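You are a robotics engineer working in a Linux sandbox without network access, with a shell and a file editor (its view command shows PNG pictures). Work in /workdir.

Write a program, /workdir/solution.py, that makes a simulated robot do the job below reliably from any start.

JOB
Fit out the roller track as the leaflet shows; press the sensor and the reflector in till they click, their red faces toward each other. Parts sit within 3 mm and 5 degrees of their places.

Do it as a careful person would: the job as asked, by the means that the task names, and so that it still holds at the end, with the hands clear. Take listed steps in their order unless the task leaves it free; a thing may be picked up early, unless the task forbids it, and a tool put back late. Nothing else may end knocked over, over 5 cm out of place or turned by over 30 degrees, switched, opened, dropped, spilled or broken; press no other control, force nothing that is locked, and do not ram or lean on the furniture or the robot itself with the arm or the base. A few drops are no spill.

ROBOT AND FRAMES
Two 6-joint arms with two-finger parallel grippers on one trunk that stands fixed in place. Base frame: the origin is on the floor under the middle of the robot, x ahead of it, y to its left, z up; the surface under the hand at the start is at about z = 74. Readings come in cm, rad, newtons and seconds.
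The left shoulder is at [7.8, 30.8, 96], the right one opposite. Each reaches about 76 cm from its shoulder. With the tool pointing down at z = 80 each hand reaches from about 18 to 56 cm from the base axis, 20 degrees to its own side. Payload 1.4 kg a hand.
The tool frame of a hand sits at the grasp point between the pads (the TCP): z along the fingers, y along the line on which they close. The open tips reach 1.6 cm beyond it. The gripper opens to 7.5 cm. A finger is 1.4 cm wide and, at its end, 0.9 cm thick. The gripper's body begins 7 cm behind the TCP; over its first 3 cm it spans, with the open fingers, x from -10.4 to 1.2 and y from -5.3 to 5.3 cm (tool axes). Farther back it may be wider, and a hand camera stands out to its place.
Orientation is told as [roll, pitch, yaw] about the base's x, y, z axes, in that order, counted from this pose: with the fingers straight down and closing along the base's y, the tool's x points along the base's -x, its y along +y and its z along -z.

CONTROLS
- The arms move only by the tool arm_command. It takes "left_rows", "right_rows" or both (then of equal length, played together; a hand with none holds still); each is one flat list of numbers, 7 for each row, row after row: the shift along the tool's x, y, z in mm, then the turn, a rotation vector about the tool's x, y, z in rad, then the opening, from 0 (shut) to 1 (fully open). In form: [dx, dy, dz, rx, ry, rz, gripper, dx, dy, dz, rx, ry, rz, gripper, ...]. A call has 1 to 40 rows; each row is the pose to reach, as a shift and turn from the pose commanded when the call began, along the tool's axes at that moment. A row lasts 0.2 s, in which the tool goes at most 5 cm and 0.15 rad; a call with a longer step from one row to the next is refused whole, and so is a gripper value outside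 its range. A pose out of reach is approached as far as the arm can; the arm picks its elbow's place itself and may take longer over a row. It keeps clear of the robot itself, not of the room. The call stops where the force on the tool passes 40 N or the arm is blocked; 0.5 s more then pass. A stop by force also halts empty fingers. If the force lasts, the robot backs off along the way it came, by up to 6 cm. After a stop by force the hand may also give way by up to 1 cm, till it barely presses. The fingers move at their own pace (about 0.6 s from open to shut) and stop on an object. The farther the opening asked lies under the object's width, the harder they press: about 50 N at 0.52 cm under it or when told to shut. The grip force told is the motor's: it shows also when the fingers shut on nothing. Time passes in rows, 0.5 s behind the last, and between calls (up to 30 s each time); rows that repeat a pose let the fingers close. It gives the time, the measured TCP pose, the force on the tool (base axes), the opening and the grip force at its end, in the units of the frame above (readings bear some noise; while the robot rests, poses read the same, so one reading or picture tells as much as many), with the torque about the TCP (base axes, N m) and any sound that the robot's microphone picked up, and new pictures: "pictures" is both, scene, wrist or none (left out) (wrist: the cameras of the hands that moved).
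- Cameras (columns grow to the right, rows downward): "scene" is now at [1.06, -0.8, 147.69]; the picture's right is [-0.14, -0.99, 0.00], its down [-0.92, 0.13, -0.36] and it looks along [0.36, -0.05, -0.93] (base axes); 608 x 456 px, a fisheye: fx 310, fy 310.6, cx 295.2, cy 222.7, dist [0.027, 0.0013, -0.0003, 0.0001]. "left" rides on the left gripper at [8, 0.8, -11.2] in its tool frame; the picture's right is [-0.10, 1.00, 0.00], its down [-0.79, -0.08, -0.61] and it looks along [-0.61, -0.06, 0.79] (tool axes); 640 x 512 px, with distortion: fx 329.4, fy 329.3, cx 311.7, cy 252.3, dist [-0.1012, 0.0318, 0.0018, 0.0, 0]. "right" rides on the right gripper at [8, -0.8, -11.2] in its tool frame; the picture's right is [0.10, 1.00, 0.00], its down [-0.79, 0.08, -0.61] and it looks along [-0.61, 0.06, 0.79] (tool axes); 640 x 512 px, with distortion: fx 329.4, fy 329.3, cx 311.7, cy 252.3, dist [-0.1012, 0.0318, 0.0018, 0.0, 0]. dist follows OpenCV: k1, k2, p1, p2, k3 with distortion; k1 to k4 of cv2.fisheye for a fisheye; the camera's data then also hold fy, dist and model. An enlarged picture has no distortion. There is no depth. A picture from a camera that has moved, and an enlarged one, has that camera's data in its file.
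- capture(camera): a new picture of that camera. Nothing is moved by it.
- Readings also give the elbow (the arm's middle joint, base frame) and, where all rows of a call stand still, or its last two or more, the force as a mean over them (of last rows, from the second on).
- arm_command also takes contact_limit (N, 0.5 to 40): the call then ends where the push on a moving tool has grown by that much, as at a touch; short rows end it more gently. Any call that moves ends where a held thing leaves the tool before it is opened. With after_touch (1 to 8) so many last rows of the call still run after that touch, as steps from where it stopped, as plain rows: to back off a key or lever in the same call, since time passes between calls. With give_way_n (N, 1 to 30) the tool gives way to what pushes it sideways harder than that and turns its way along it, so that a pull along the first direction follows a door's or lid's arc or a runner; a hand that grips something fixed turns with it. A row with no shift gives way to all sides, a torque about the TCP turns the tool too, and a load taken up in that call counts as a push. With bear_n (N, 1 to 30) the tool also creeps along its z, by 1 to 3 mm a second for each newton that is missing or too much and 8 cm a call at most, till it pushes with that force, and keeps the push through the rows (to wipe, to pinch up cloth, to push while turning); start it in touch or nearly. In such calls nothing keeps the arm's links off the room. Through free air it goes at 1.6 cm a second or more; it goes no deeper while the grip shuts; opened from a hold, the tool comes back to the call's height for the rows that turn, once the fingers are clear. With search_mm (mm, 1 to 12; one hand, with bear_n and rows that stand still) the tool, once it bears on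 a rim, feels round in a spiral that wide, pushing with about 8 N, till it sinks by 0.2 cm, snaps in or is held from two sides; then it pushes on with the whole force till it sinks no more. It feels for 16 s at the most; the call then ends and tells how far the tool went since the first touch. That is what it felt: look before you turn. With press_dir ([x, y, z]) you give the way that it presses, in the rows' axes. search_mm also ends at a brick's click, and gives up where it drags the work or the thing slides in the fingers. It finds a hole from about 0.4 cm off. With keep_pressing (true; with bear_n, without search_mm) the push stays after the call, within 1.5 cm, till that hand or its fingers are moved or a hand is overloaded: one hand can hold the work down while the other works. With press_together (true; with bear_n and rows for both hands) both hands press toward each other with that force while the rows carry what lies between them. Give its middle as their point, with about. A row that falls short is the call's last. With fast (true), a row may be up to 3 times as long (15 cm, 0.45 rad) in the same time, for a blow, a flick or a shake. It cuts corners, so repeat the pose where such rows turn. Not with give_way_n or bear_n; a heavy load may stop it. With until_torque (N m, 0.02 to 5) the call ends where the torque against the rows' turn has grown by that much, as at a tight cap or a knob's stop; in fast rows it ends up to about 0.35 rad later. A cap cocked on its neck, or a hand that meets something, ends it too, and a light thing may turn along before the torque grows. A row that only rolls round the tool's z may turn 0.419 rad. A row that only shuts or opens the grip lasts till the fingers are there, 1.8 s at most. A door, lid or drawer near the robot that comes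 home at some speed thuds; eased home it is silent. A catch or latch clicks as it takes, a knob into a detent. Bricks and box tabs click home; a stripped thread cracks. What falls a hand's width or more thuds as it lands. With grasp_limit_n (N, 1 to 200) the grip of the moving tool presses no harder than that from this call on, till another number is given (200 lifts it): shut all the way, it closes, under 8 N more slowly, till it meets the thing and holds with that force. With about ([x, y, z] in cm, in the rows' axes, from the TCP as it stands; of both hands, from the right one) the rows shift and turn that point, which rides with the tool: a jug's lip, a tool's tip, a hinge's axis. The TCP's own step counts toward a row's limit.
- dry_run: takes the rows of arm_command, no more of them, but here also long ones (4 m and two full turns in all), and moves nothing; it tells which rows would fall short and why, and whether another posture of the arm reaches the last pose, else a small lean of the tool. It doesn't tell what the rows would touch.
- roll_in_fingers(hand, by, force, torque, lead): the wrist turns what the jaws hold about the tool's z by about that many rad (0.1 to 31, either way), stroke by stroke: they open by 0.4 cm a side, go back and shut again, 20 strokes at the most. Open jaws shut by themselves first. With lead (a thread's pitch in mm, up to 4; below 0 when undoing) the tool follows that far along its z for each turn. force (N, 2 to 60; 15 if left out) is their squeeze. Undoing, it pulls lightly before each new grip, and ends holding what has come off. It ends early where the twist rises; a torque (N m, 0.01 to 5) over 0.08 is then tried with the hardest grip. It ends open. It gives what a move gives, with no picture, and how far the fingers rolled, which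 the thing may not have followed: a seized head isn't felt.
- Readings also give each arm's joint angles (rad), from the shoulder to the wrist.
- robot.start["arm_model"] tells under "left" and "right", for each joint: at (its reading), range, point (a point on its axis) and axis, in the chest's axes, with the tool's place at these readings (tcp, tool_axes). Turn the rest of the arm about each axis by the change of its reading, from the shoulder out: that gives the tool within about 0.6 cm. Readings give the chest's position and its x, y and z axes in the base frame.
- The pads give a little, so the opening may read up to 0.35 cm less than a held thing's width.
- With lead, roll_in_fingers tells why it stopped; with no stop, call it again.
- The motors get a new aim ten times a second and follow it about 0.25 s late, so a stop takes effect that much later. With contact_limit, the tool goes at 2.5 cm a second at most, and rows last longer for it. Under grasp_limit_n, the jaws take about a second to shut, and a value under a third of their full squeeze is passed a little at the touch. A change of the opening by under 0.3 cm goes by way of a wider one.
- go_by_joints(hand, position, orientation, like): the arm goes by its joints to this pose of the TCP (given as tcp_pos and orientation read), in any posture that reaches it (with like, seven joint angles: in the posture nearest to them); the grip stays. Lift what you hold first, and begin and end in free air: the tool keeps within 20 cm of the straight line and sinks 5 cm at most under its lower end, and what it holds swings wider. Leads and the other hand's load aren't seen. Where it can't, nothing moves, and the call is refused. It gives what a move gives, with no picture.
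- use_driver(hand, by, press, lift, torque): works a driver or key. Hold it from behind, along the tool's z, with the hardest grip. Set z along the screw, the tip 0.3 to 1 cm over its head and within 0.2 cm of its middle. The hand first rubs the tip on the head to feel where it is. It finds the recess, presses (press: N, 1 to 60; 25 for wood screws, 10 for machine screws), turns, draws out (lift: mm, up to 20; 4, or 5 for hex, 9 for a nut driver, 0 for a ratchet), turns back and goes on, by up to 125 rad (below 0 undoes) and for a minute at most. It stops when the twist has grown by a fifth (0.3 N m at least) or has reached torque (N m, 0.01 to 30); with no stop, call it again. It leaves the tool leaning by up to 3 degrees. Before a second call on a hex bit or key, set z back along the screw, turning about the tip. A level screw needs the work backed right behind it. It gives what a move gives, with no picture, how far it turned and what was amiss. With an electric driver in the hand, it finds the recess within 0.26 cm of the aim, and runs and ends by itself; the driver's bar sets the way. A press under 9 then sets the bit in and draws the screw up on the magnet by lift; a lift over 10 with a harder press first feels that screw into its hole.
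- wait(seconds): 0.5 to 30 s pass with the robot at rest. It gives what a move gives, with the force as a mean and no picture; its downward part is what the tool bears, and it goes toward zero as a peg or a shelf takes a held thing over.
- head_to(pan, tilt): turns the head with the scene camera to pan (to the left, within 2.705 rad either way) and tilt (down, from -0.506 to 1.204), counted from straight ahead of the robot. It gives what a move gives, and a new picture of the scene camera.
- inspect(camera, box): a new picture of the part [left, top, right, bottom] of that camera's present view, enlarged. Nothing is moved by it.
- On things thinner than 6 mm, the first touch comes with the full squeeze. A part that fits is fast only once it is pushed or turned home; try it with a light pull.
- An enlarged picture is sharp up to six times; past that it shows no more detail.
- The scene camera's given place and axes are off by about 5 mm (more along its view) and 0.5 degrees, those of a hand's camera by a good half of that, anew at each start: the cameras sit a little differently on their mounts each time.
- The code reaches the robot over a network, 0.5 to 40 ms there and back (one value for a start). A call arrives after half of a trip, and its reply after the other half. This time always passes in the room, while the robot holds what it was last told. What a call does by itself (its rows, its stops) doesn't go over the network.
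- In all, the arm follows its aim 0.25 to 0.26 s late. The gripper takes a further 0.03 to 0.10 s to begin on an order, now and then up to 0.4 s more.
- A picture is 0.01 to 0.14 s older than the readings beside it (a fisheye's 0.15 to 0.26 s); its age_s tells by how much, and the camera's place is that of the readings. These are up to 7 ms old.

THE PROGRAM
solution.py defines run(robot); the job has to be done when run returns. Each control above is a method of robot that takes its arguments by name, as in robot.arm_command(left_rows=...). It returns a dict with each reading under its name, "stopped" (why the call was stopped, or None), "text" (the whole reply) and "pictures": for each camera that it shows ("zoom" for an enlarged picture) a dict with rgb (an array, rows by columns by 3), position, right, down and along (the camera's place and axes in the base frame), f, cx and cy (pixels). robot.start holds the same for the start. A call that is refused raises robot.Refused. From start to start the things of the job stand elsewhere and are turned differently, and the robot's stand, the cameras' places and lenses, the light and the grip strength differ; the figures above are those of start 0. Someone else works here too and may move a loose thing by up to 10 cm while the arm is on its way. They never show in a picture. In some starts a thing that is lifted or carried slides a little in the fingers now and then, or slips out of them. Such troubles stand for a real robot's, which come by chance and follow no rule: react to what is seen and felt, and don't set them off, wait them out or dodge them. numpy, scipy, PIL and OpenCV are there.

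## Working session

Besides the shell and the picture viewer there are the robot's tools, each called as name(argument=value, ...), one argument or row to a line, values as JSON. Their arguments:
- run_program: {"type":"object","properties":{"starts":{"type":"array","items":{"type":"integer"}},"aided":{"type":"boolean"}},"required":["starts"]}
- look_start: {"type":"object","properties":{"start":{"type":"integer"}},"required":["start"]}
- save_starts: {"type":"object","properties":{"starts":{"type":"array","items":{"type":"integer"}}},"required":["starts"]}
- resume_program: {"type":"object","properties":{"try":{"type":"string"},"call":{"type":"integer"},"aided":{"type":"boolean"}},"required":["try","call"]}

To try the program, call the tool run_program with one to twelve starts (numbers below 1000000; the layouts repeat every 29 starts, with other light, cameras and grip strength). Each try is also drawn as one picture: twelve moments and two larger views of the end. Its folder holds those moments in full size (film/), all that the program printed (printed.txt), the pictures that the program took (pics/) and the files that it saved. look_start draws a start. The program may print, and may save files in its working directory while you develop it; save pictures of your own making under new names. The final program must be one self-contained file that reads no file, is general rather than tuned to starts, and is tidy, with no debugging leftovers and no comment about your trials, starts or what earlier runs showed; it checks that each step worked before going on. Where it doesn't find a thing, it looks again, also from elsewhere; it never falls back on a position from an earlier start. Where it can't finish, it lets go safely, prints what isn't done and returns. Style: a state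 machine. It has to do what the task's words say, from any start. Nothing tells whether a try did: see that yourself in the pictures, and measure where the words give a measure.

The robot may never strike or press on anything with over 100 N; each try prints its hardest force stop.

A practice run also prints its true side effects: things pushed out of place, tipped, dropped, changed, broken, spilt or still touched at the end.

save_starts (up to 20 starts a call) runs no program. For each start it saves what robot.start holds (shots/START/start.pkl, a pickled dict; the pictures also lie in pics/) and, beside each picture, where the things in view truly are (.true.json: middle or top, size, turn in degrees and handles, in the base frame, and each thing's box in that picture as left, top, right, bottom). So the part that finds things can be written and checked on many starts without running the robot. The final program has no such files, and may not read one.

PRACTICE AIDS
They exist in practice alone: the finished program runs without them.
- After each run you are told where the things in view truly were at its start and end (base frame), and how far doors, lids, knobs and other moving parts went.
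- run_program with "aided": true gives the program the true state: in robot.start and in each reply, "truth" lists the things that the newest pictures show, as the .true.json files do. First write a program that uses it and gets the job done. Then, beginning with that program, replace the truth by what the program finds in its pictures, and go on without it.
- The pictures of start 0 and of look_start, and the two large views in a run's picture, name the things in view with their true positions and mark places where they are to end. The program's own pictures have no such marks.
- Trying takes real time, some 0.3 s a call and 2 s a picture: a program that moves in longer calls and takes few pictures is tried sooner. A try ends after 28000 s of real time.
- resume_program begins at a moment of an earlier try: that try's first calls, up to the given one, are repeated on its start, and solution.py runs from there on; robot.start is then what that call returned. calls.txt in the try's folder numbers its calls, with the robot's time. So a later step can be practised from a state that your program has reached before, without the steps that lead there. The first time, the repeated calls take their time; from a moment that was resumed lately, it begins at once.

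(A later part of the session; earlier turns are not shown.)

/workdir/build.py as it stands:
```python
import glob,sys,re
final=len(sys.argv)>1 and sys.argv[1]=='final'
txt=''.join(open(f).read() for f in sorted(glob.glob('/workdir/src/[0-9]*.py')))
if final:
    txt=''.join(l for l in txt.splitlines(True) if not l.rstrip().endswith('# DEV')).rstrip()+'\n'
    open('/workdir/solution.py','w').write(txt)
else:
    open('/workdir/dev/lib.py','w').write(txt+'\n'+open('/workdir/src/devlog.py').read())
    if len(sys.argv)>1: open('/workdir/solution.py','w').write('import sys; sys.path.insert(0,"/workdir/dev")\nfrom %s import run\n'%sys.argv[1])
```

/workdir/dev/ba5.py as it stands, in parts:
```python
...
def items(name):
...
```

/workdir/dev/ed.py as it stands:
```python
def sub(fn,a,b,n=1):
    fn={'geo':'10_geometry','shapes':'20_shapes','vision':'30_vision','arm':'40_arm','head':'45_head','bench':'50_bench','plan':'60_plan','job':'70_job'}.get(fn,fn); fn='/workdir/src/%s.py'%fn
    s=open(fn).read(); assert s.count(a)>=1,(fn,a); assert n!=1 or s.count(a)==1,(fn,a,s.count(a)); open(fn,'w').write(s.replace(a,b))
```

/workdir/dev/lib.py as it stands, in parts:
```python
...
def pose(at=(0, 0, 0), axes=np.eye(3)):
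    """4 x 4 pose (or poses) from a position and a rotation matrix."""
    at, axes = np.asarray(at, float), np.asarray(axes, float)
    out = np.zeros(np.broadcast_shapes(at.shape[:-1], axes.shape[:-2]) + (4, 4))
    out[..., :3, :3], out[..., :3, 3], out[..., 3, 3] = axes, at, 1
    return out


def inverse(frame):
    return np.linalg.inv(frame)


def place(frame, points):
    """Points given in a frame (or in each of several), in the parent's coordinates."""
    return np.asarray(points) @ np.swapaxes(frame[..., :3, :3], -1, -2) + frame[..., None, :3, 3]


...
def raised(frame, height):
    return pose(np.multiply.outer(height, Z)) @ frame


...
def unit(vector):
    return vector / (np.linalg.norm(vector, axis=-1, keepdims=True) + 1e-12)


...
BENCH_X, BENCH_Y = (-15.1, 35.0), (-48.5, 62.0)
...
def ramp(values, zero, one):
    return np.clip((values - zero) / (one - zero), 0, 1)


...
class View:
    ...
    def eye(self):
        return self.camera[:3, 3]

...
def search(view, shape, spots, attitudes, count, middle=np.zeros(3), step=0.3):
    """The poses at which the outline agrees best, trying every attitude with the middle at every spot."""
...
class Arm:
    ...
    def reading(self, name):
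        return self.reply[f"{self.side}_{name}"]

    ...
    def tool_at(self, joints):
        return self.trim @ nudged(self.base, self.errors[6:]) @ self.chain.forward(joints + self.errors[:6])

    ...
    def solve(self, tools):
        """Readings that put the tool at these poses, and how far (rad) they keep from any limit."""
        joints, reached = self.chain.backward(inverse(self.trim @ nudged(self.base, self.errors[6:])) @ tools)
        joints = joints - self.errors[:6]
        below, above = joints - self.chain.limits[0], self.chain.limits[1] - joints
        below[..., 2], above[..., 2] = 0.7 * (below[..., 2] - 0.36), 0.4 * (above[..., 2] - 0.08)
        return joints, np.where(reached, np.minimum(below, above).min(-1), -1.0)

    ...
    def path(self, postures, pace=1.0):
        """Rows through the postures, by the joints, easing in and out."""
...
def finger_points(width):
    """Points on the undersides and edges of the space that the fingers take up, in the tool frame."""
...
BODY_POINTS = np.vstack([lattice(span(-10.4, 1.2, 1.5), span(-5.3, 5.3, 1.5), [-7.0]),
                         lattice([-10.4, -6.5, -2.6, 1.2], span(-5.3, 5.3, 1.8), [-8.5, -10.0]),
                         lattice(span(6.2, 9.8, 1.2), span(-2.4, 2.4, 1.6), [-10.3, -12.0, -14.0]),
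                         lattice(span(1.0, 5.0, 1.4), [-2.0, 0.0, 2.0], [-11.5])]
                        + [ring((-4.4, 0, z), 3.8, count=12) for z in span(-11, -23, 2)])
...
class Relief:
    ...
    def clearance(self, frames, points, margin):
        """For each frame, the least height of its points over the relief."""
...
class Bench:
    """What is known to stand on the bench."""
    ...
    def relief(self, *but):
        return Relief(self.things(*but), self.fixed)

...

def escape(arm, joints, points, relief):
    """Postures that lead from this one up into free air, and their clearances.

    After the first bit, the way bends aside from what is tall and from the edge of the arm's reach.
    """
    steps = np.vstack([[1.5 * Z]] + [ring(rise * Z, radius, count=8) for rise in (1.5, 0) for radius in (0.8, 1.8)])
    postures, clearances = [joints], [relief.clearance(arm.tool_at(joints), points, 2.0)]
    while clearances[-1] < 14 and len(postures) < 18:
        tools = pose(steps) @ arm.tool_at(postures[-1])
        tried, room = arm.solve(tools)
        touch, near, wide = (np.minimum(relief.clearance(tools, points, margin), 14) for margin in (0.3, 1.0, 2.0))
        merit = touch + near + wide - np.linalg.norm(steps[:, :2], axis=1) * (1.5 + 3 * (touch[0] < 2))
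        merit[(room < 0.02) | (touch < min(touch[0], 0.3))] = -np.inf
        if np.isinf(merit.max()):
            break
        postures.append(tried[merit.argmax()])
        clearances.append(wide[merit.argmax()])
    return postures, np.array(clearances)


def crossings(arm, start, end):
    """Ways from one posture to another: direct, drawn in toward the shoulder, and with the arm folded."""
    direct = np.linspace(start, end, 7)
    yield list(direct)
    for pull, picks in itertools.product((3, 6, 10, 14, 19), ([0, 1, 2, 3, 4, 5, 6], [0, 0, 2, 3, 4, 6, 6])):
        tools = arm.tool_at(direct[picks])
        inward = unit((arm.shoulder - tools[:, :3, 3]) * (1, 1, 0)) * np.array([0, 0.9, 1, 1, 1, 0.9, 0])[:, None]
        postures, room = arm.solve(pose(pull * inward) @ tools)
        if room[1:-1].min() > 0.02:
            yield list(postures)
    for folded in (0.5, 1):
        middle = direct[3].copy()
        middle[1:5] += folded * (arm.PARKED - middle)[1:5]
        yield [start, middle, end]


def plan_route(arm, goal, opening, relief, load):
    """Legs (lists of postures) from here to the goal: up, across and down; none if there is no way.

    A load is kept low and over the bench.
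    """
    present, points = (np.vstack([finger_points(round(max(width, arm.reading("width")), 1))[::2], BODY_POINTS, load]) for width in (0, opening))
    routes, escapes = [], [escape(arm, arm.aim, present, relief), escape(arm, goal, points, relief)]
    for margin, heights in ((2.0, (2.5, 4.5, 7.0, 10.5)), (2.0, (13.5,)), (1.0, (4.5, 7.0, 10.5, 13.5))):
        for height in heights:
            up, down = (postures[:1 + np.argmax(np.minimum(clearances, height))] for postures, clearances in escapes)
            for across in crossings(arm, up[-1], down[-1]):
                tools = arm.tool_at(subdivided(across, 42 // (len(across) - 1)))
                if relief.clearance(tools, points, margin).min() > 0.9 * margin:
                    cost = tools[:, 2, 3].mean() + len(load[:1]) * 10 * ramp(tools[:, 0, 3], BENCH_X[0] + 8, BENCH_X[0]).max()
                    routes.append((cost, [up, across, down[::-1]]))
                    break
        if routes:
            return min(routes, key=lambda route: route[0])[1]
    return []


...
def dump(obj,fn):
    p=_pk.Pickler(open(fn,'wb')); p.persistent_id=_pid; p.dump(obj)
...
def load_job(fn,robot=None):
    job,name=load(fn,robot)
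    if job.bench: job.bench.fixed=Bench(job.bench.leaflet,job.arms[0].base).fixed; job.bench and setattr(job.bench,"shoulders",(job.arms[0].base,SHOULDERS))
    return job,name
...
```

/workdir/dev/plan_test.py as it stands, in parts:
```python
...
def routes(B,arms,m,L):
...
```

```bash
cd /workdir; cat > dev/drops.py <<'E'
import re,glob,numpy as np
def vec(s): return np.array(s.split(),float)
for fn in sorted(glob.glob('/workdir/runs/0[2-5]*_*/log.txt')):
    L=open(fn).read().split('\n'); known=[]; 
    for i,ln in enumerate(L):
        if 'SETBACK' in ln and 'slipped' in ln:
            mv=[l for l in L[:i] if 'MOVE' in l][-1]; kind=mv.split()[1][:3]
            cs=[l for l in L[:i] if re.match(r'\s+c\d+ ',l)]; at=vec(re.search(r'at\[([^]]*)\]',cs[-1])[1])
            sv=lambda l:[vec(m) for m in re.findall(kind+r' \[([^]]*)\]',l)]
            before=[p for l in L[:i] if re.match(r'\s+f\d+ survey',l) for p in sv(l)]+[vec(re.search(r'to \[([^]]*)\]',l)[1]) for l in L[:i] if 'MOVE' in l]
            nx=[l for l in L[i:] if re.match(r'\s+f\d+ survey',l)][:1]
            src=vec(re.search(r'from \[([^]]*)\]',mv)[1])
            before=[b for b in before if np.linalg.norm(b-src)>1]
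            new=[p for l in nx for p in sv(l) if all(np.linalg.norm(p-b)>1 for b in before)]
            print(fn.split('/')[-2],kind,'from',src,'at',at.round(1),'->',[(p.tolist(),round(float(np.linalg.norm((p-at)[:2])),1)) for p in new])
E
python dev/drops.py; sed -n 160,200p src/20_shapes.py | cut -c1-200
```

```text
024_start12 sid from [  9.7 -31.5   0.9] at [  6.4 -31.8  12.7] -> [([9.2, -31.7, 1.0], 2.8)]
024_start8 sid from [  2.2 -25.1   1. ] at [ -2.1 -25.7  10. ] -> [([2.0, -25.8, 1.0], 4.1)]
024_start9 ste from [ 8.2 35.7  1.7] at [ 7.8 17.2 10. ] -> [([8.4, 28.6, 1.7], 11.4)]
030_start32 ste from [0.2 4.1 1.9] at [-0.2  4.9  5.5] -> [([-0.3, 4.5, 1.9], 0.4)]
030_start33 ste from [-5.9 17.7  1.9] at [-3.7 18.4  5.2] -> [([-6.3, 17.5, 2.2], 2.8)]
030_start60 ste from [8.2 4.1 1.9] at [10.2 13.5 12.8] -> [([10.2, 12.7, 1.1], 0.8)]
030_start60 ste from [10.2 12.7  1.1] at [10.6 16.9 12.5] -> [([10.0, 21.9, 1.6], 5.1)]
030_start60 sid from [  5.6 -28.6   1. ] at [ -0.4 -28.4   8.5] -> [([4.7, -28.2, 1.0], 5.1)]
033_start63 ste from [23.2 29.6  1.1] at [14.  29.4  7.9] -> [([19.3, 30.0, 1.1], 5.3)]
033_start72 ste from [ 3.5 44.3  1.5] at [ 9.3 25.6 10.2] -> [([9.8, 33.2, 1.7], 7.6)]
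033_start72 ste from [12.4 16.9  1.1] at [11.5 19.6  8.6] -> [([11.6, 16.9, 1.1], 2.7)]
036_start89 ste from [ 6.  46.6  1.1] at [ 5.3 32.2  8.2] -> [([6.8, 40.2, 1.7], 8.1)]
036_start89 sid from [  5.7 -28.6   1. ] at [ -0.4 -28.5   8.5] -> [([4.8, -28.7, 1.0], 5.2)]
038_start28 ste from [-4.2 35.7  1.7] at [-4.5 35.7  5. ] -> [([-4.6, 35.6, 1.7], 0.2)]
041_start44 ste from [-6.  24.1  1.7] at [-6.2 23.3 10.5] -> [([-5.2, 23.7, 1.7], 1.1)]
046_start44 ste from [ 1.8 22.8  1.7] at [ 1.6 23.4 10.6] -> [([1.0, 24.9, 1.8], 1.7)]
048_start218 ste from [-4.2 35.7  1.7] at [-4.6 35.8  5.6] -> [([-4.5, 35.8, 1.7], 0.1)]
049_start214 ste from [-13.   47.8   1.1] at [-13.3  47.6   8.6] -> []
049_start220 ste from [18. 42.  1.] at [14.4 29.3  9.8] -> [([22.6, 42.8, 1.1], 15.8)]
052_start225 ste from [ 7.7 48.6  1.1] at [ 6.8 46.8  6.8] -> [([7.9, 47.9, 1.1], 1.5)]
052_start226 sid from [  6.7 -26.7   0.9] at [  3.4 -26.8   9.9] -> [([5.9, -26.9, 1.0], 2.5)]
052_start229 ste from [-2.6 21.1  2. ] at [-3.1 21.8  5.1] -> [([-3.1, 21.3, 2.0], 0.4)]
052_start305 ste from [-11.7   1.8   1.1] at [-17.8 -12.4   7.8] -> []


TRACK = Shape(track_solids(), step=0.4)
FIXTURES = Shape(TRACK.solids + fixture_solids(), step=0.4)
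PALLET = [Solid(box((-9.1, 15.3), (51.4, 80), (0, 1.25))), Solid(box((-3.0, 10), (52.5, 54.5), (0, 5.5))), Solid(box((-8.5, 14.5), (54.5, 80), (0, 4.0)))]
NEXT_BENCH_AND_WALL = [Solid(box((-35, 45), (-75, -53), (0, 5.5))), Solid(box((35, 49), 75, (0, 60)))]
# The guides' pins count as thicker, or they would pass between the points that stand for a finger.
PIN_BULK = [Solid(box(0.4, 0.4, (0, 6.68)) + at) for at in lattice([-5.2, 5.2], [11.3, -8.7], [0])]
# The plate that carries the robot's shoulders, in the base frame.
SHOULDERS = [Solid(box((-7.5, 17.1), 43.5, (82, 86.2)))] + [Solid(*[ring((6, y, z), 5.0) for z in (86, 101)]) for y in (-30, 30)]
LEAFLET = Shape([Solid(box((0, 0.3), 21.1, (0.15, 0.15)), box((14.7, 15.0), 21.1, (25.5, 25.5)), smooth=True)], step=1.0)
LEAFLET_BULK = [Solid(box((-0.1, 20), 21.2, (0, 0)), box((14.5, 20), 21.2, (26.5, 26.5)))]
BENCH_X, BENCH_Y = (-15.1, 35.0), (-48.5, 62.0)
BENCH_TOP = Shape([Solid(box((-15.1, 60), (-48.5, 90), (-3, 0)))], step=1.0)
SEAMS = Shape([Solid(box((side * 5.24, side * 5.99), 16.3, (RAIL_TOP - 0.05, RAIL_TOP))) for side in (-1, 1)], step=1.0)
TRACK_BULK = ([Solid(box((side * 4.41, side * 5.99), 16.3, (0, RAIL_TOP))) for side in (-1, 1)]
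              + [Solid(box((side * 6.1, side * 8.5), (SOCKET_Y - 1.39, SOCKET_Y + 1.39), (0, POST_TOP))) for side in (-1, 1)])


def roller_shape(paint):
    solids = [rod([(-4.0, 1.05), (-3.95, 1.1), (3.95, 1.1), (4.0, 1.05)], paint, count=32)]
    for end in (-1, 1):
        solids += [rod([(end * 4.0, 0.935), (end * 4.13, 0.935), (end * 4.18, 0.885)], "black", count=24),
                   rod([(end * 4.18, 0.3), (end * 5.03, 0.3), (end * 5.08, 0.25)], None, count=12)]
    return Shape(solids)


GUIDE_HOLES = np.array([-10 * Y, 10 * Y])


def guide_shape():
    body = Solid(box(0.805, 13.25, 0.9), box(0.36, 13.95, 0.9), paint="yellow")
    holes = [Solid(*[ring(hole + z * Z, 0.29) for z in (-0.925, 0.925)], paint="dark") for hole in GUIDE_HOLES]
    return Shape([body] + holes, emphasis=X)


def stop_shape():
    return Shape([Solid(box(5.1, 0.39, (-3.0, 2.47)), box(4.56, 0.39, (3.05, 3.05)), paint="orange")], emphasis=3 * Y)


def sensor_shape():
```

```bash
cd /workdir/dev; cat > carry_t.py <<'E'
from tk import *
import lib,glob,sys,pickle
out={}
fixed={}
for fn in sorted(glob.glob('/workdir/runs/0[45][29]_*/dbg/s*_carry.pkl')):
    if '/042' in fn or '/059' in fn: continue
    job,_=lib.load(fn); run=fn.split('/')[-3]
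    if run not in fixed: fixed={run:Bench(job.bench.leaflet,job.arms[0].base).fixed}
    job.bench.fixed=fixed[run]
    m=job.move; arm=m.arm
    if arm.held is None: continue
    arm.aim=arm.solve(raised(arm.tool,2.5))[0]; arm.trim=np.eye(4)
    load=place(arm.held,m.part.kind.cloud[::3]); relief=job.bench.relief(m.part); legs=[]
    for h in (2.0,1.2,0.5):
        j,room=arm.solve(raised(m.target@inverse(arm.held),max(m.entry,0.5)+h))
        if room>0: legs=plan_route(arm,j,arm.opening,relief,load)
        if legs: break
    key=run+'/'+fn.split('/')[-1][1:5]+' '+m.part.kind.name
    if not legs: out[key]=None; continue
    P=np.vstack([arm.path(l,0.7) for l in legs if len(l)>1]); T=arm.tool_at(P); mid=place(T,load.mean(0)[None])[:,0]
    pts=np.vstack([finger_points(round(arm.reading('width'),1))[::2],BODY_POINTS,load])
    per=np.maximum(BENCH_X[0]+2+mid[:,2]-mid[:,0],0)
    out[key]=(mid[0].round(1),len(P),mid[:,0].min(),mid[:,1].min(),mid[:,2].max(),per.sum(),per.max(),relief.clearance(T,pts,0.5).min())
pickle.dump(out,open(sys.argv[1],'wb'))
print(len(out),sum(v is None for v in out.values()))
for k,v in out.items():
    if v and v[5]>25: print(k,v[0],'rows %d minx %.1f miny %.1f maxz %.1f peril sum %.0f max %.1f clear %.1f'%v[1:])
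E
time python carry_t.py /tmp/carry_old.pkl
```

```text
316 0
049_start204/0155 brake roller [-12.5   3.5   4. ] rows 30 minx -12.7 miny 3.5 maxz 12.3 peril sum 119 max 7.1 clear 1.3
049_start204/0424 side guide [  1.1 -25.2   4. ] rows 32 minx -5.2 miny -25.2 maxz 15.6 peril sum 84 max 7.7 clear 2.0
049_start204/0559 sensor [  6.  -20.9   5.3] rows 22 minx -9.2 miny -20.9 maxz 15.0 peril sum 86 max 10.0 clear 1.9
049_start213/0044 brake roller [-12.9  37.1   4.1] rows 27 minx -13.0 miny 5.3 maxz 12.3 peril sum 40 max 6.4 clear 1.3
049_start213/0310 steel roller [20.1 31.1  4.3] rows 43 minx -3.9 miny -10.7 maxz 15.7 peril sum 48 max 6.1 clear 1.3
049_start213/0363 side guide [ 11.6 -31.3   4.1] rows 45 minx -2.5 miny -31.3 maxz 16.3 peril sum 26 max 5.0 clear 2.0
049_start213/0408 side guide [  2.5 -24.6   4. ] rows 31 minx -5.2 miny -24.9 maxz 15.6 peril sum 56 max 7.7 clear 2.0
049_start213/0504 sensor [-12.  -32.9   5.1] rows 48 minx -12.1 miny -32.9 maxz 15.0 peril sum 343 max 9.5 clear 1.9
049_start213/0542 reflector [  2.7 -20.7   5.3] rows 35 minx -8.8 miny -21.4 maxz 15.4 peril sum 79 max 6.8 clear 2.0
049_start214/0245 steel roller [-12.9  47.8   4.4] rows 30 minx -13.0 miny 1.3 maxz 12.3 peril sum 46 max 8.0 clear 1.3
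049_start215/0041 brake roller [-13.2  18.8   4.2] rows 29 minx -13.2 miny -6.7 maxz 12.3 peril sum 124 max 7.3 clear 1.3
049_start215/0371 side guide [  9.8 -31.6   4.2] rows 38 minx -9.1 miny -31.6 maxz 18.7 peril sum 164 max 14.6 clear 2.0
049_start215/0509 sensor [ -3.9 -38.7   6.1] rows 46 minx -7.6 miny -38.7 maxz 15.0 peril sum 189 max 9.5 clear 1.9
049_start216/0280 steel roller [-12.5  28.    4.1] rows 27 minx -12.5 miny -10.7 maxz 12.3 peril sum 38 max 6.0 clear 1.3
049_start216/0386 side guide [  6.5 -26.3   4.1] rows 38 minx -9.1 miny -26.7 maxz 15.7 peril sum 134 max 11.5 clear 2.0
049_start216/0516 sensor [-11.  -45.    5.1] rows 28 minx -11.3 miny -45.0 maxz 13.5 peril sum 169 max 8.1 clear 1.9
049_start217/0118 brake roller [23.  29.9  4.1] rows 42 minx -6.5 miny 5.3 maxz 12.7 peril sum 30 max 5.8 clear 1.3
049_start217/0417 side guide [  5.5 -32.8   4. ] rows 33 minx -5.2 miny -32.8 maxz 15.6 peril sum 59 max 7.7 clear 2.0
049_start217/0513 sensor [-11.  -23.1   5. ] rows 27 minx -11.0 miny -23.1 maxz 13.5 peril sum 163 max 8.0 clear 1.9
049_start219/0342 side guide [ 13.2 -26.3   4.1] rows 46 minx -3.9 miny -29.4 maxz 16.5 peril sum 49 max 6.5 clear 2.0
049_start219/0382 side guide [  5.3 -32.1   4. ] rows 32 minx -5.2 miny -32.1 maxz 15.6 peril sum 86 max 7.7 clear 2.0
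049_start219/0477 sensor [ -7.5 -45.1   5. ] rows 40 minx -7.7 miny -45.1 maxz 13.5 peril sum 141 max 8.0 clear 1.9
049_start220/0354 side guide [  8.7 -44.6   4.2] rows 39 minx -0.2 miny -44.6 maxz 18.9 peril sum 49 max 4.9 clear 2.0
049_start220/0394 side guide [ 12.3 -31.    4.1] rows 42 minx -11.2 miny -31.5 maxz 19.0 peril sum 222 max 16.7 clear 2.0
049_start220/0484 sensor [-11.7 -28.5   5.2] rows 43 minx -11.7 miny -28.5 maxz 15.0 peril sum 314 max 9.5 clear 1.9
049_start220/0521 reflector [ -9.7 -22.8   5.3] rows 37 minx -9.7 miny -22.8 maxz 15.1 peril sum 40 max 4.5 clear 2.0
049_start221/0234 steel roller [-14.1  14.3   4. ] rows 23 minx -14.1 miny 1.3 maxz 12.3 peril sum 93 max 8.4 clear 1.3
049_start221/0400 side guide [ 18.8 -31.4   4. ] rows 48 minx -16.6 miny -32.1 maxz 16.9 peril sum 279 max 19.2 clear 2.0
049_start221/0570 sensor [ -4.1 -38.7   6.1] rows 21 minx -7.6 miny -38.7 maxz 15.0 peril sum 76 max 9.5 clear 1.9
049_start221/0613 reflector [ -8.3 -18.2   6. ] rows 27 minx -8.3 miny -19.6 maxz 16.4 peril sum 71 max 8.5 clear 2.0
049_start222/0197 steel roller [-12.9  36.2   4.1] rows 32 minx -12.9 miny 1.3 maxz 12.3 peril sum 52 max 6.4 clear 1.3
049_start222/0363 side guide [  7.2 -31.5   4. ] rows 33 minx -6.2 miny -31.5 maxz 15.6 peril sum 96 max 7.7 clear 2.0
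049_start222/0447 side guide [-13.  -34.5   3.8] rows 50 minx -13.1 miny -34.5 maxz 15.8 peril sum 201 max 9.3 clear 2.0
049_start222/0583 sensor [ -2.4 -22.6   5.1] rows 19 minx -9.0 miny -22.6 maxz 15.0 peril sum 92 max 9.7 clear 1.9
049_start222/0647 reflector [-11.3 -15.4   5.1] rows 41 minx -11.3 miny -38.6 maxz 7.7 peril sum 54 max 4.5 clear 2.0
049_start223/0479 side guide [  7.4 -32.8   4.1] rows 33 minx -6.1 miny -32.8 maxz 12.7 peril sum 64 max 4.9 clear 2.0
049_start223/0571 sensor [  4.1 -45.1   5.3] rows 37 minx -7.6 miny -45.5 maxz 18.0 peril sum 133 max 12.5 clear 1.9
049_start224/0085 brake roller [-11.7  18.3   4.2] rows 30 minx -11.7 miny -6.7 maxz 12.3 peril sum 113 max 6.3 clear 1.3
049_start224/0340 side guide [ 12.7 -27.5   4. ] rows 45 minx -5.8 miny -27.8 maxz 16.5 peril sum 66 max 8.3 clear 2.0
049_start224/0407 side guide [  2.7 -32.7   3.9] rows 31 minx -5.2 miny -32.7 maxz 15.6 peril sum 53 max 7.7 clear 2.0
049_start224/0503 sensor [ -1.9 -45.4   5.1] rows 34 minx -8.1 miny -45.4 maxz 13.5 peril sum 122 max 8.0 clear 1.9
049_start224/0577 reflector [  1.5 -38.8   5.9] rows 48 minx -6.9 miny -38.8 maxz 13.6 peril sum 75 max 3.5 clear 1.7
052_start225/0367 steel roller [20.8 30.5  4.6] rows 42 minx -4.4 miny -10.7 maxz 15.5 peril sum 48 max 4.8 clear 1.3
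052_start225/0416 side guide [  3.4 -26.6   4. ] rows 35 minx -7.1 miny -26.7 maxz 15.7 peril sum 100 max 9.6 clear 2.0
052_start225/0557 sensor [ -8.1 -45.2   5.1] rows 57 minx -8.1 miny -45.2 maxz 15.0 peril sum 271 max 9.5 clear 1.9
052_start226/0433 side guide [  3.9 -33.    4. ] rows 30 minx -5.2 miny -33.0 maxz 15.6 peril sum 66 max 7.7 clear 2.0
052_start226/0539 sensor [-10.4 -21.8   5.1] rows 20 minx -12.2 miny -21.8 maxz 13.5 peril sum 131 max 9.3 clear 1.9
052_start227/0368 side guide [  6.4 -33.    4. ] rows 34 minx -6.8 miny -33.0 maxz 15.7 peril sum 81 max 9.3 clear 2.0
052_start227/0466 sensor [ -7.6 -24.4   5.1] rows 30 minx -9.8 miny -24.4 maxz 13.5 peril sum 160 max 8.3 clear 1.9
052_start228/0315 steel roller [-11.4  20.4   4.5] rows 25 minx -11.9 miny 9.3 maxz 10.8 peril sum 77 max 6.4 clear 1.3
052_start228/0406 side guide [  0.  -32.7   3.7] rows 26 minx -5.2 miny -32.8 maxz 17.1 peril sum 43 max 4.3 clear 2.0
052_start228/0500 sensor [ -4.2 -38.6   5.8] rows 22 minx -8.7 miny -38.7 maxz 13.5 peril sum 80 max 9.1 clear 1.8
052_start229/0439 side guide [ 13.  -27.7   4. ] rows 40 minx -12.8 miny -27.7 maxz 16.0 peril sum 169 max 15.3 clear 2.0
052_start229/0533 sensor [ -0.3 -18.    6.1] rows 46 minx -7.7 miny -18.5 maxz 21.0 peril sum 394 max 15.5 clear 1.9
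052_start229/0572 reflector [ -9.  -30.9   5.2] rows 43 minx -9.0 miny -30.9 maxz 15.1 peril sum 34 max 3.6 clear 2.0
052_start231/0365 side guide [  1.  -30.7   3.9] rows 31 minx -5.2 miny -30.7 maxz 15.6 peril sum 54 max 7.7 clear 2.0
052_start231/0504 sensor [ -2.4 -22.2   4.9] rows 23 minx -10.9 miny -22.2 maxz 13.5 peril sum 121 max 9.7 clear 1.9
052_start301/0282 steel roller [-13.   47.9   4.4] rows 30 minx -13.0 miny 1.3 maxz 12.3 peril sum 46 max 8.1 clear 1.3
052_start301/0372 side guide [  4.  -25.9   4.1] rows 34 minx -7.1 miny -26.0 maxz 15.7 peril sum 95 max 9.6 clear 2.0
052_start301/0513 sensor [ 10.7 -20.7   5.3] rows 44 minx -7.6 miny -20.7 maxz 18.0 peril sum 192 max 12.5 clear 1.9
052_start302/0043 brake roller [-13.1  18.8   4.2] rows 29 minx -13.1 miny -6.7 maxz 12.3 peril sum 120 max 7.0 clear 1.3
052_start302/0369 side guide [  9.9 -31.6   4.2] rows 38 minx -9.0 miny -31.6 maxz 18.7 peril sum 163 max 14.5 clear 2.0
052_start302/0505 sensor [ -3.7 -38.6   6.1] rows 46 minx -7.6 miny -38.6 maxz 15.0 peril sum 186 max 9.5 clear 1.9
052_start303/0321 steel roller [-12.4  28.    4.2] rows 27 minx -12.4 miny -10.7 maxz 12.3 peril sum 39 max 6.1 clear 1.3
052_start303/0396 side guide [  6.5 -26.5   4.1] rows 38 minx -9.2 miny -26.8 maxz 15.7 peril sum 134 max 11.6 clear 2.0
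052_start303/0438 side guide [ 12.7 -32.2   4.1] rows 40 minx -2.9 miny -32.2 maxz 16.1 peril sum 25 max 4.2 clear 2.0
052_start303/0534 sensor [-11.  -44.8   5. ] rows 29 minx -11.3 miny -44.8 maxz 13.5 peril sum 175 max 8.1 clear 1.9
052_start304/0122 brake roller [23.1 30.   3.9] rows 43 minx -6.4 miny 5.3 maxz 12.7 peril sum 29 max 5.7 clear 1.3
052_start304/0402 side guide [  5.5 -32.7   3.9] rows 32 minx -5.2 miny -32.7 maxz 15.6 peril sum 58 max 7.7 clear 2.0
052_start304/0497 sensor [-10.9 -23.2   5.1] rows 27 minx -10.9 miny -23.2 maxz 13.5 peril sum 163 max 8.0 clear 1.9
052_start305/0158 steel roller [-11.8   2.    4.1] rows 35 minx -13.4 miny -11.7 maxz 12.3 peril sum 169 max 7.9 clear 1.3
052_start306/0319 side guide [ 13.3 -26.3   4. ] rows 46 minx -4.0 miny -29.6 maxz 16.5 peril sum 48 max 6.6 clear 2.0
052_start306/0359 side guide [  5.2 -31.9   4. ] rows 32 minx -5.2 miny -31.9 maxz 15.6 peril sum 86 max 7.7 clear 2.0
052_start306/0452 sensor [ -7.5 -44.9   5.1] rows 40 minx -7.8 miny -44.9 maxz 13.5 peril sum 142 max 8.0 clear 1.9
real	0m30.085s
user	0m27.605s
sys	0m2.093s
```

```bash
cd /workdir/dev; python - <<'E'
from ed import sub
sub('plan', '''def escape(arm, joints, points, relief):
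    """Postures that lead from this one up into free air, and their clearances.

    After the first bit, the way bends aside from what is tall and from the edge of the arm's reach.
    """''', '''def peril(tools, load):
    """For each pose, how much too near the bench's front edge a load is for its height."""
    if not len(load):
        return np.zeros(len(tools))
    x, _, z = place(tools, load).mean(1).T
    return np.maximum(BENCH_X[0] + 4 + 0.6 * z - x, 0)


def escape(arm, joints, points, relief, load=()):
    """Postures that lead from this one up into free air, and their clearances.

    After the first bit, the way bends aside from what is tall, from the edge of the arm's reach and, with a load, from the bench's.
    """''')
sub('plan', '''        merit = touch + near + wide - np.linalg.norm(steps[:, :2], axis=1) * (1.5 + 3 * (touch[0] < 2))
''', '''        merit = touch + near + wide - np.linalg.norm(steps[:, :2], axis=1) * (1.5 + 3 * (touch[0] < 2)) - 2 * peril(tools, load)
''')
sub('plan', '''    """Ways from one posture to another: direct, drawn in toward the shoulder, and with the arm folded."""
    direct = np.linspace(start, end, 7)
    yield list(direct)
    for pull, picks in itertools.product((3, 6, 10, 14, 19), ([0, 1, 2, 3, 4, 5, 6], [0, 0, 2, 3, 4, 6, 6])):
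        tools = arm.tool_at(direct[picks])
        inward = unit((arm.shoulder - tools[:, :3, 3]) * (1, 1, 0)) * np.array([0, 0.9, 1, 1, 1, 0.9, 0])[:, None]
        postures, room = arm.solve(pose(pull * inward) @ tools)
''', '''    """Ways from one posture to another: direct, drawn in toward the shoulder (first only over the bench), and with the arm folded."""
    direct = np.linspace(start, end, 7)
    yield list(direct)
    for brink, pull, picks in itertools.product((BENCH_X[0] + 11, -np.inf), (3, 6, 10, 14, 19), ([0, 1, 2, 3, 4, 5, 6], [0, 0, 2, 3, 4, 6, 6])):
        tools = arm.tool_at(direct[picks])
        inward = pull * unit((arm.shoulder - tools[:, :3, 3]) * (1, 1, 0)) * np.array([0, 0.9, 1, 1, 1, 0.9, 0])[:, None]
        inward[:, 0] = np.maximum(inward[:, 0], np.minimum(brink - tools[:, 0, 3], 0))
        postures, room = arm.solve(pose(inward) @ tools)
''')
sub('plan', '''[escape(arm, arm.aim, present, relief), escape''', '''[escape(arm, arm.aim, present, relief, load), escape''')
sub('plan', '''                    cost = tools[:, 2, 3].mean() + len(load[:1]) * 10 * ramp(tools[:, 0, 3], BENCH_X[0] + 8, BENCH_X[0]).max()
                    routes.append((cost, [up, across, down[::-1]]))''', '''                    risks = peril(tools, load)
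                    routes.append((tools[:, 2, 3].mean() + risks.mean() + 2 * risks.max(), [up, across, down[::-1]]))''')
E
cd ..; python build.py go; cd dev; time python carry_t.py /tmp/carry_new.pkl | head -1; cat > carry_c.py <<'E'
import pickle,numpy as np
a,b=(pickle.load(open('/tmp/carry_%s.pkl'%n,'rb')) for n in('old','new'))
for kind in ('roller','guide','stop','sensor','reflector'):
    ks=[k for k in a if k.endswith(kind) and a[k] and b[k]]
    for d in (a,b):
        v=np.array([d[k][1:] for k in ks]); print(kind,len(ks),'rows %.1f minx %.1f miny %.1f maxz %.1f peril %.1f maxperil %.1f clear %.1f'%(v[:,0].mean(),v[:,1].min(),v[:,2].min(),v[:,3].mean(),v[:,4].mean(),v[:,5].max(),v[:,6].min()))
for k in a:
    if b[k] and (b[k][6]>9.6 or (k.endswith('roller') and a[k][5]>35) or b[k][7]<a[k][7]-0.15): print(k,a[k][0],' | '.join('rows %d minx %.1f miny %.1f z %.1f sum %.0f max %.1f cl %.1f'%d[k][1:] for d in (a,b)))
E
python carry_c.py
```

```text
316 0
roller 195 rows 27.1 minx -14.1 miny -31.4 maxz 12.2 peril 8.5 maxperil 8.4 clear -1.1
roller 195 rows 27.4 minx -14.1 miny -31.2 maxz 12.0 peril 8.0 maxperil 8.3 clear -1.1
guide 46 rows 36.7 minx -16.6 miny -45.8 maxz 15.9 peril 64.1 maxperil 19.2 clear 1.7
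guide 46 rows 36.2 minx -12.6 miny -45.8 maxz 15.5 peril 44.1 maxperil 9.0 clear 1.7
stop 22 rows 17.6 minx -0.0 miny -38.8 maxz 12.0 peril 0.0 maxperil 0.0 clear 1.6
stop 22 rows 17.6 minx -0.0 miny -38.8 maxz 12.0 peril 0.0 maxperil 0.0 clear 1.6
sensor 27 rows 31.7 minx -12.2 miny -46.9 maxz 13.7 peril 143.0 maxperil 15.5 clear 1.8
sensor 27 rows 32.0 minx -11.6 miny -46.9 maxz 12.8 peril 106.9 maxperil 9.5 clear 1.7
reflector 26 rows 29.4 minx -11.3 miny -47.4 maxz 13.5 peril 14.3 maxperil 8.5 clear 1.7
reflector 26 rows 29.8 minx -11.3 miny -47.4 maxz 13.2 peril 9.1 maxperil 4.6 clear 1.7
049_start204/0155 brake roller [-12.5   3.5   4. ] rows 30 minx -12.7 miny 3.5 z 12.3 sum 119 max 7.1 cl 1.3 | rows 30 minx -12.7 miny 3.5 z 12.3 sum 119 max 7.1 cl 1.3
049_start213/0044 brake roller [-12.9  37.1   4.1] rows 27 minx -13.0 miny 5.3 z 12.3 sum 40 max 6.4 cl 1.3 | rows 30 minx -13.0 miny 5.3 z 9.7 sum 24 max 4.9 cl 1.3
049_start213/0310 steel roller [20.1 31.1  4.3] rows 43 minx -3.9 miny -10.7 z 15.7 sum 48 max 6.1 cl 1.3 | rows 42 minx -2.5 miny -10.7 z 15.6 sum 36 max 4.8 cl 1.3
049_start214/0245 steel roller [-12.9  47.8   4.4] rows 30 minx -13.0 miny 1.3 z 12.3 sum 46 max 8.0 cl 1.3 | rows 28 minx -13.0 miny 1.3 z 17.4 sum 80 max 8.2 cl 1.3
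049_start215/0041 brake roller [-13.2  18.8   4.2] rows 29 minx -13.2 miny -6.7 z 12.3 sum 124 max 7.3 cl 1.3 | rows 29 minx -13.2 miny -6.7 z 12.3 sum 124 max 7.3 cl 1.3
049_start216/0045 steel roller [-0.  11.6  5.2] rows 24 minx -0.0 miny 11.6 z 11.9 sum 0 max 0.0 cl 2.5 | rows 30 minx -3.1 miny 11.6 z 8.9 sum 0 max 0.0 cl 2.1
049_start216/0280 steel roller [-12.5  28.    4.1] rows 27 minx -12.5 miny -10.7 z 12.3 sum 38 max 6.0 cl 1.3 | rows 27 minx -12.5 miny -10.7 z 12.3 sum 38 max 6.0 cl 1.3
049_start221/0234 steel roller [-14.1  14.3   4. ] rows 23 minx -14.1 miny 1.3 z 12.3 sum 93 max 8.4 cl 1.3 | rows 27 minx -14.1 miny 1.3 z 12.4 sum 83 max 7.5 cl 1.3
049_start221/0570 sensor [ -4.1 -38.7   6.1] rows 21 minx -7.6 miny -38.7 z 15.0 sum 76 max 9.5 cl 1.9 | rows 20 minx -7.6 miny -38.7 z 13.5 sum 73 max 8.0 cl 1.7
049_start222/0197 steel roller [-12.9  36.2   4.1] rows 32 minx -12.9 miny 1.3 z 12.3 sum 52 max 6.4 cl 1.3 | rows 32 minx -12.9 miny 1.3 z 12.3 sum 52 max 6.4 cl 1.3
049_start224/0085 brake roller [-11.7  18.3   4.2] rows 30 minx -11.7 miny -6.7 z 12.3 sum 113 max 6.3 cl 1.3 | rows 30 minx -11.4 miny -6.7 z 15.3 sum 103 max 7.5 cl 1.3
052_start225/0367 steel roller [20.8 30.5  4.6] rows 42 minx -4.4 miny -10.7 z 15.5 sum 48 max 4.8 cl 1.3 | rows 41 minx -2.7 miny -10.7 z 15.4 sum 34 max 3.3 cl 1.3
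052_start228/0315 steel roller [-11.4  20.4   4.5] rows 25 minx -11.9 miny 9.3 z 10.8 sum 77 max 6.4 cl 1.3 | rows 26 minx -10.9 miny 9.3 z 12.3 sum 50 max 5.0 cl 1.3
052_start301/0282 steel roller [-13.   47.9   4.4] rows 30 minx -13.0 miny 1.3 z 12.3 sum 46 max 8.1 cl 1.3 | rows 28 minx -13.0 miny 1.3 z 17.4 sum 81 max 8.3 cl 1.3
052_start302/0043 brake roller [-13.1  18.8   4.2] rows 29 minx -13.1 miny -6.7 z 12.3 sum 120 max 7.0 cl 1.3 | rows 29 minx -13.1 miny -6.7 z 12.3 sum 120 max 7.0 cl 1.3
052_start303/0321 steel roller [-12.4  28.    4.2] rows 27 minx -12.4 miny -10.7 z 12.3 sum 39 max 6.1 cl 1.3 | rows 27 minx -12.4 miny -10.7 z 12.3 sum 39 max 6.1 cl 1.3
052_start305/0158 steel roller [-11.8   2.    4.1] rows 35 minx -13.4 miny -11.7 z 12.3 sum 169 max 7.9 cl 1.3 | rows 35 minx -13.4 miny -11.7 z 12.3 sum 169 max 7.9 cl 1.3Exception ignored on flushing sys.stdout:
BrokenPipeError: [Errno 32] Broken pipe

real	0m48.558s
user	0m46.034s
sys	0m2.169s
```

```bash
cd /workdir/dev; cat > carry_1.py <<'E'
from tk import *
import lib,sys
for fn in sys.argv[1:]:
    job,_=load_job('/workdir/runs/%s_carry.pkl'%fn.replace('/','/dbg/s'))
    m=job.move; arm=m.arm
    arm.aim=arm.solve(raised(arm.tool,2.5))[0]; arm.trim=np.eye(4)
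    load=place(arm.held,m.part.kind.cloud[::3]); relief=job.bench.relief(m.part)
    pts=np.vstack([finger_points(round(arm.reading('width'),1))[::2],BODY_POINTS,load])
    P,c=escape(arm,arm.aim,pts,relief,load)
    mid=lambda P: place(arm.tool_at(np.array(P)),load).mean(1).round(1).tolist()
    print(fn,m.source[:3,0].round(2)); print(list(zip(mid(P)[:8],c.round(1).tolist())))
    j,room=arm.solve(raised(m.target@inverse(arm.held),max(m.entry,0.5)+2))
    for l in plan_route(arm,j,arm.opening,relief,load): print('  ',mid(l))
E
python carry_1.py 049_start214/0245 049_start216/0280 049_start222/0197 052_start305/0158 049_start215/0041
```

```text
049_start214/0245 [0.67 0.74 0.  ]
[([-13.0, 47.8, 3.6], 1.2999999523162842), ([-13.0, 47.8, 5.1], 2.799999952316284), ([-13.0, 47.8, 6.6], 4.300000190734863), ([-13.0, 47.8, 8.1], 5.800000190734863), ([-13.0, 47.8, 9.6], 7.300000190734863), ([-13.0, 47.8, 11.1], 8.800000190734863), ([-13.0, 47.8, 12.6], 10.300000190734863), ([-13.0, 47.8, 14.1], 11.800000190734863)]
   [[-13.0, 47.8, 3.6], [-13.0, 47.8, 5.1]]
   [[-13.0, 47.8, 5.1], [-3.9, 29.1, 17.5], [0.1, 1.3, 9.3]]
   [[0.1, 1.3, 9.3], [0.1, 1.3, 7.8]]
049_start216/0280 [ 0.16  0.99 -0.  ]
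[([-12.5, 27.9, 3.6], 1.899999976158142), ([-12.5, 27.9, 5.1], 3.4000000953674316), ([-12.5, 27.9, 6.6], 4.900000095367432), ([-12.5, 27.9, 8.1], 6.400000095367432), ([-12.5, 27.9, 9.6], 7.900000095367432), ([-12.5, 27.9, 11.1], 9.399999618530273), ([-12.5, 27.9, 12.6], 10.899999618530273), ([-12.5, 27.9, 14.1], 12.399999618530273)]
   [[-12.5, 27.9, 3.6], [-12.5, 27.9, 5.1], [-12.5, 27.9, 6.6]]
   [[-12.5, 27.9, 6.6], [-7.6, 22.6, 8.2], [-3.7, 16.5, 9.5], [-1.0, 9.9, 10.7], [0.5, 3.0, 11.6], [0.9, -3.9, 12.1], [0.1, -10.7, 12.3]]
   [[0.1, -10.7, 12.3], [0.1, -10.7, 10.8], [0.1, -10.7, 9.3], [0.1, -10.7, 7.8]]
049_start222/0197 [ 0.14 -0.99 -0.  ]
[([-12.9, 36.1, 3.6], 1.899999976158142), ([-12.9, 36.1, 5.1], 3.4000000953674316), ([-12.9, 36.1, 6.6], 4.900000095367432), ([-12.9, 36.1, 8.1], 6.400000095367432), ([-12.9, 36.1, 9.6], 7.900000095367432), ([-12.9, 36.1, 11.1], 9.399999618530273), ([-12.9, 36.1, 12.6], 10.899999618530273), ([-12.9, 36.1, 14.1], 12.399999618530273)]
   [[-12.9, 36.1, 3.6], [-12.9, 36.1, 5.1], [-12.9, 36.1, 6.6]]
   [[-12.9, 36.1, 6.6], [-9.0, 33.8, 7.7], [-5.4, 29.8, 8.9], [-2.4, 24.2, 10.0], [-0.4, 17.3, 10.9], [0.5, 9.5, 11.6], [0.1, 1.3, 12.3]]
   [[0.1, 1.3, 12.3], [0.1, 1.3, 10.8], [0.1, 1.3, 9.3], [0.1, 1.3, 7.8]]
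052_start305/0158 [-0.46  0.89  0.  ]
[([-11.8, 2.0, 3.6], 1.7999999523162842), ([-11.8, 2.0, 5.1], 3.299999952316284), ([-11.8, 2.0, 6.6], 4.800000190734863), ([-11.8, 2.0, 8.1], 6.300000190734863), ([-11.8, 2.0, 9.6], 7.800000190734863), ([-11.8, 2.0, 11.1], 9.300000190734863), ([-11.8, 2.0, 12.6], 10.800000190734863), ([-11.8, 2.0, 14.1], 12.300000190734863)]
   [[-11.8, 2.0, 3.6], [-11.8, 2.0, 5.1], [-11.8, 2.0, 6.6]]
   [[-11.8, 2.0, 6.6], [-13.4, -4.5, 7.6], [-12.2, -7.0, 8.6], [-10.7, -8.9, 9.6], [-9.1, -10.5, 10.5], [-6.8, -11.7, 11.4], [0.1, -10.7, 12.3]]
   [[0.1, -10.7, 12.3], [0.1, -10.7, 10.8], [0.1, -10.7, 9.3], [0.1, -10.7, 7.8]]
049_start215/0041 [-0.05  1.    0.  ]
[([-13.2, 18.8, 3.7], 2.5999999046325684), ([-13.2, 18.8, 5.2], 4.099999904632568), ([-13.2, 18.8, 6.7], 5.599999904632568), ([-13.2, 18.8, 8.2], 7.099999904632568), ([-13.2, 18.8, 9.7], 8.600000381469727), ([-13.2, 18.8, 11.2], 10.100000381469727), ([-13.2, 18.8, 12.7], 11.600000381469727), ([-13.2, 18.8, 14.2], 13.100000381469727)]
   [[-13.2, 18.8, 3.7], [-13.2, 18.8, 5.2], [-13.2, 18.8, 6.7]]
   [[-13.2, 18.8, 6.7], [-12.7, 10.6, 7.8], [-10.5, 6.5, 8.8], [-8.5, 2.8, 9.8], [-7.1, -1.1, 10.7], [-5.6, -4.6, 11.6], [0.1, -6.7, 12.3]]
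   [[0.1, -6.7, 12.3], [0.1, -6.7, 10.8], [0.1, -6.7, 9.3], [0.1, -6.7, 7.8]]
```

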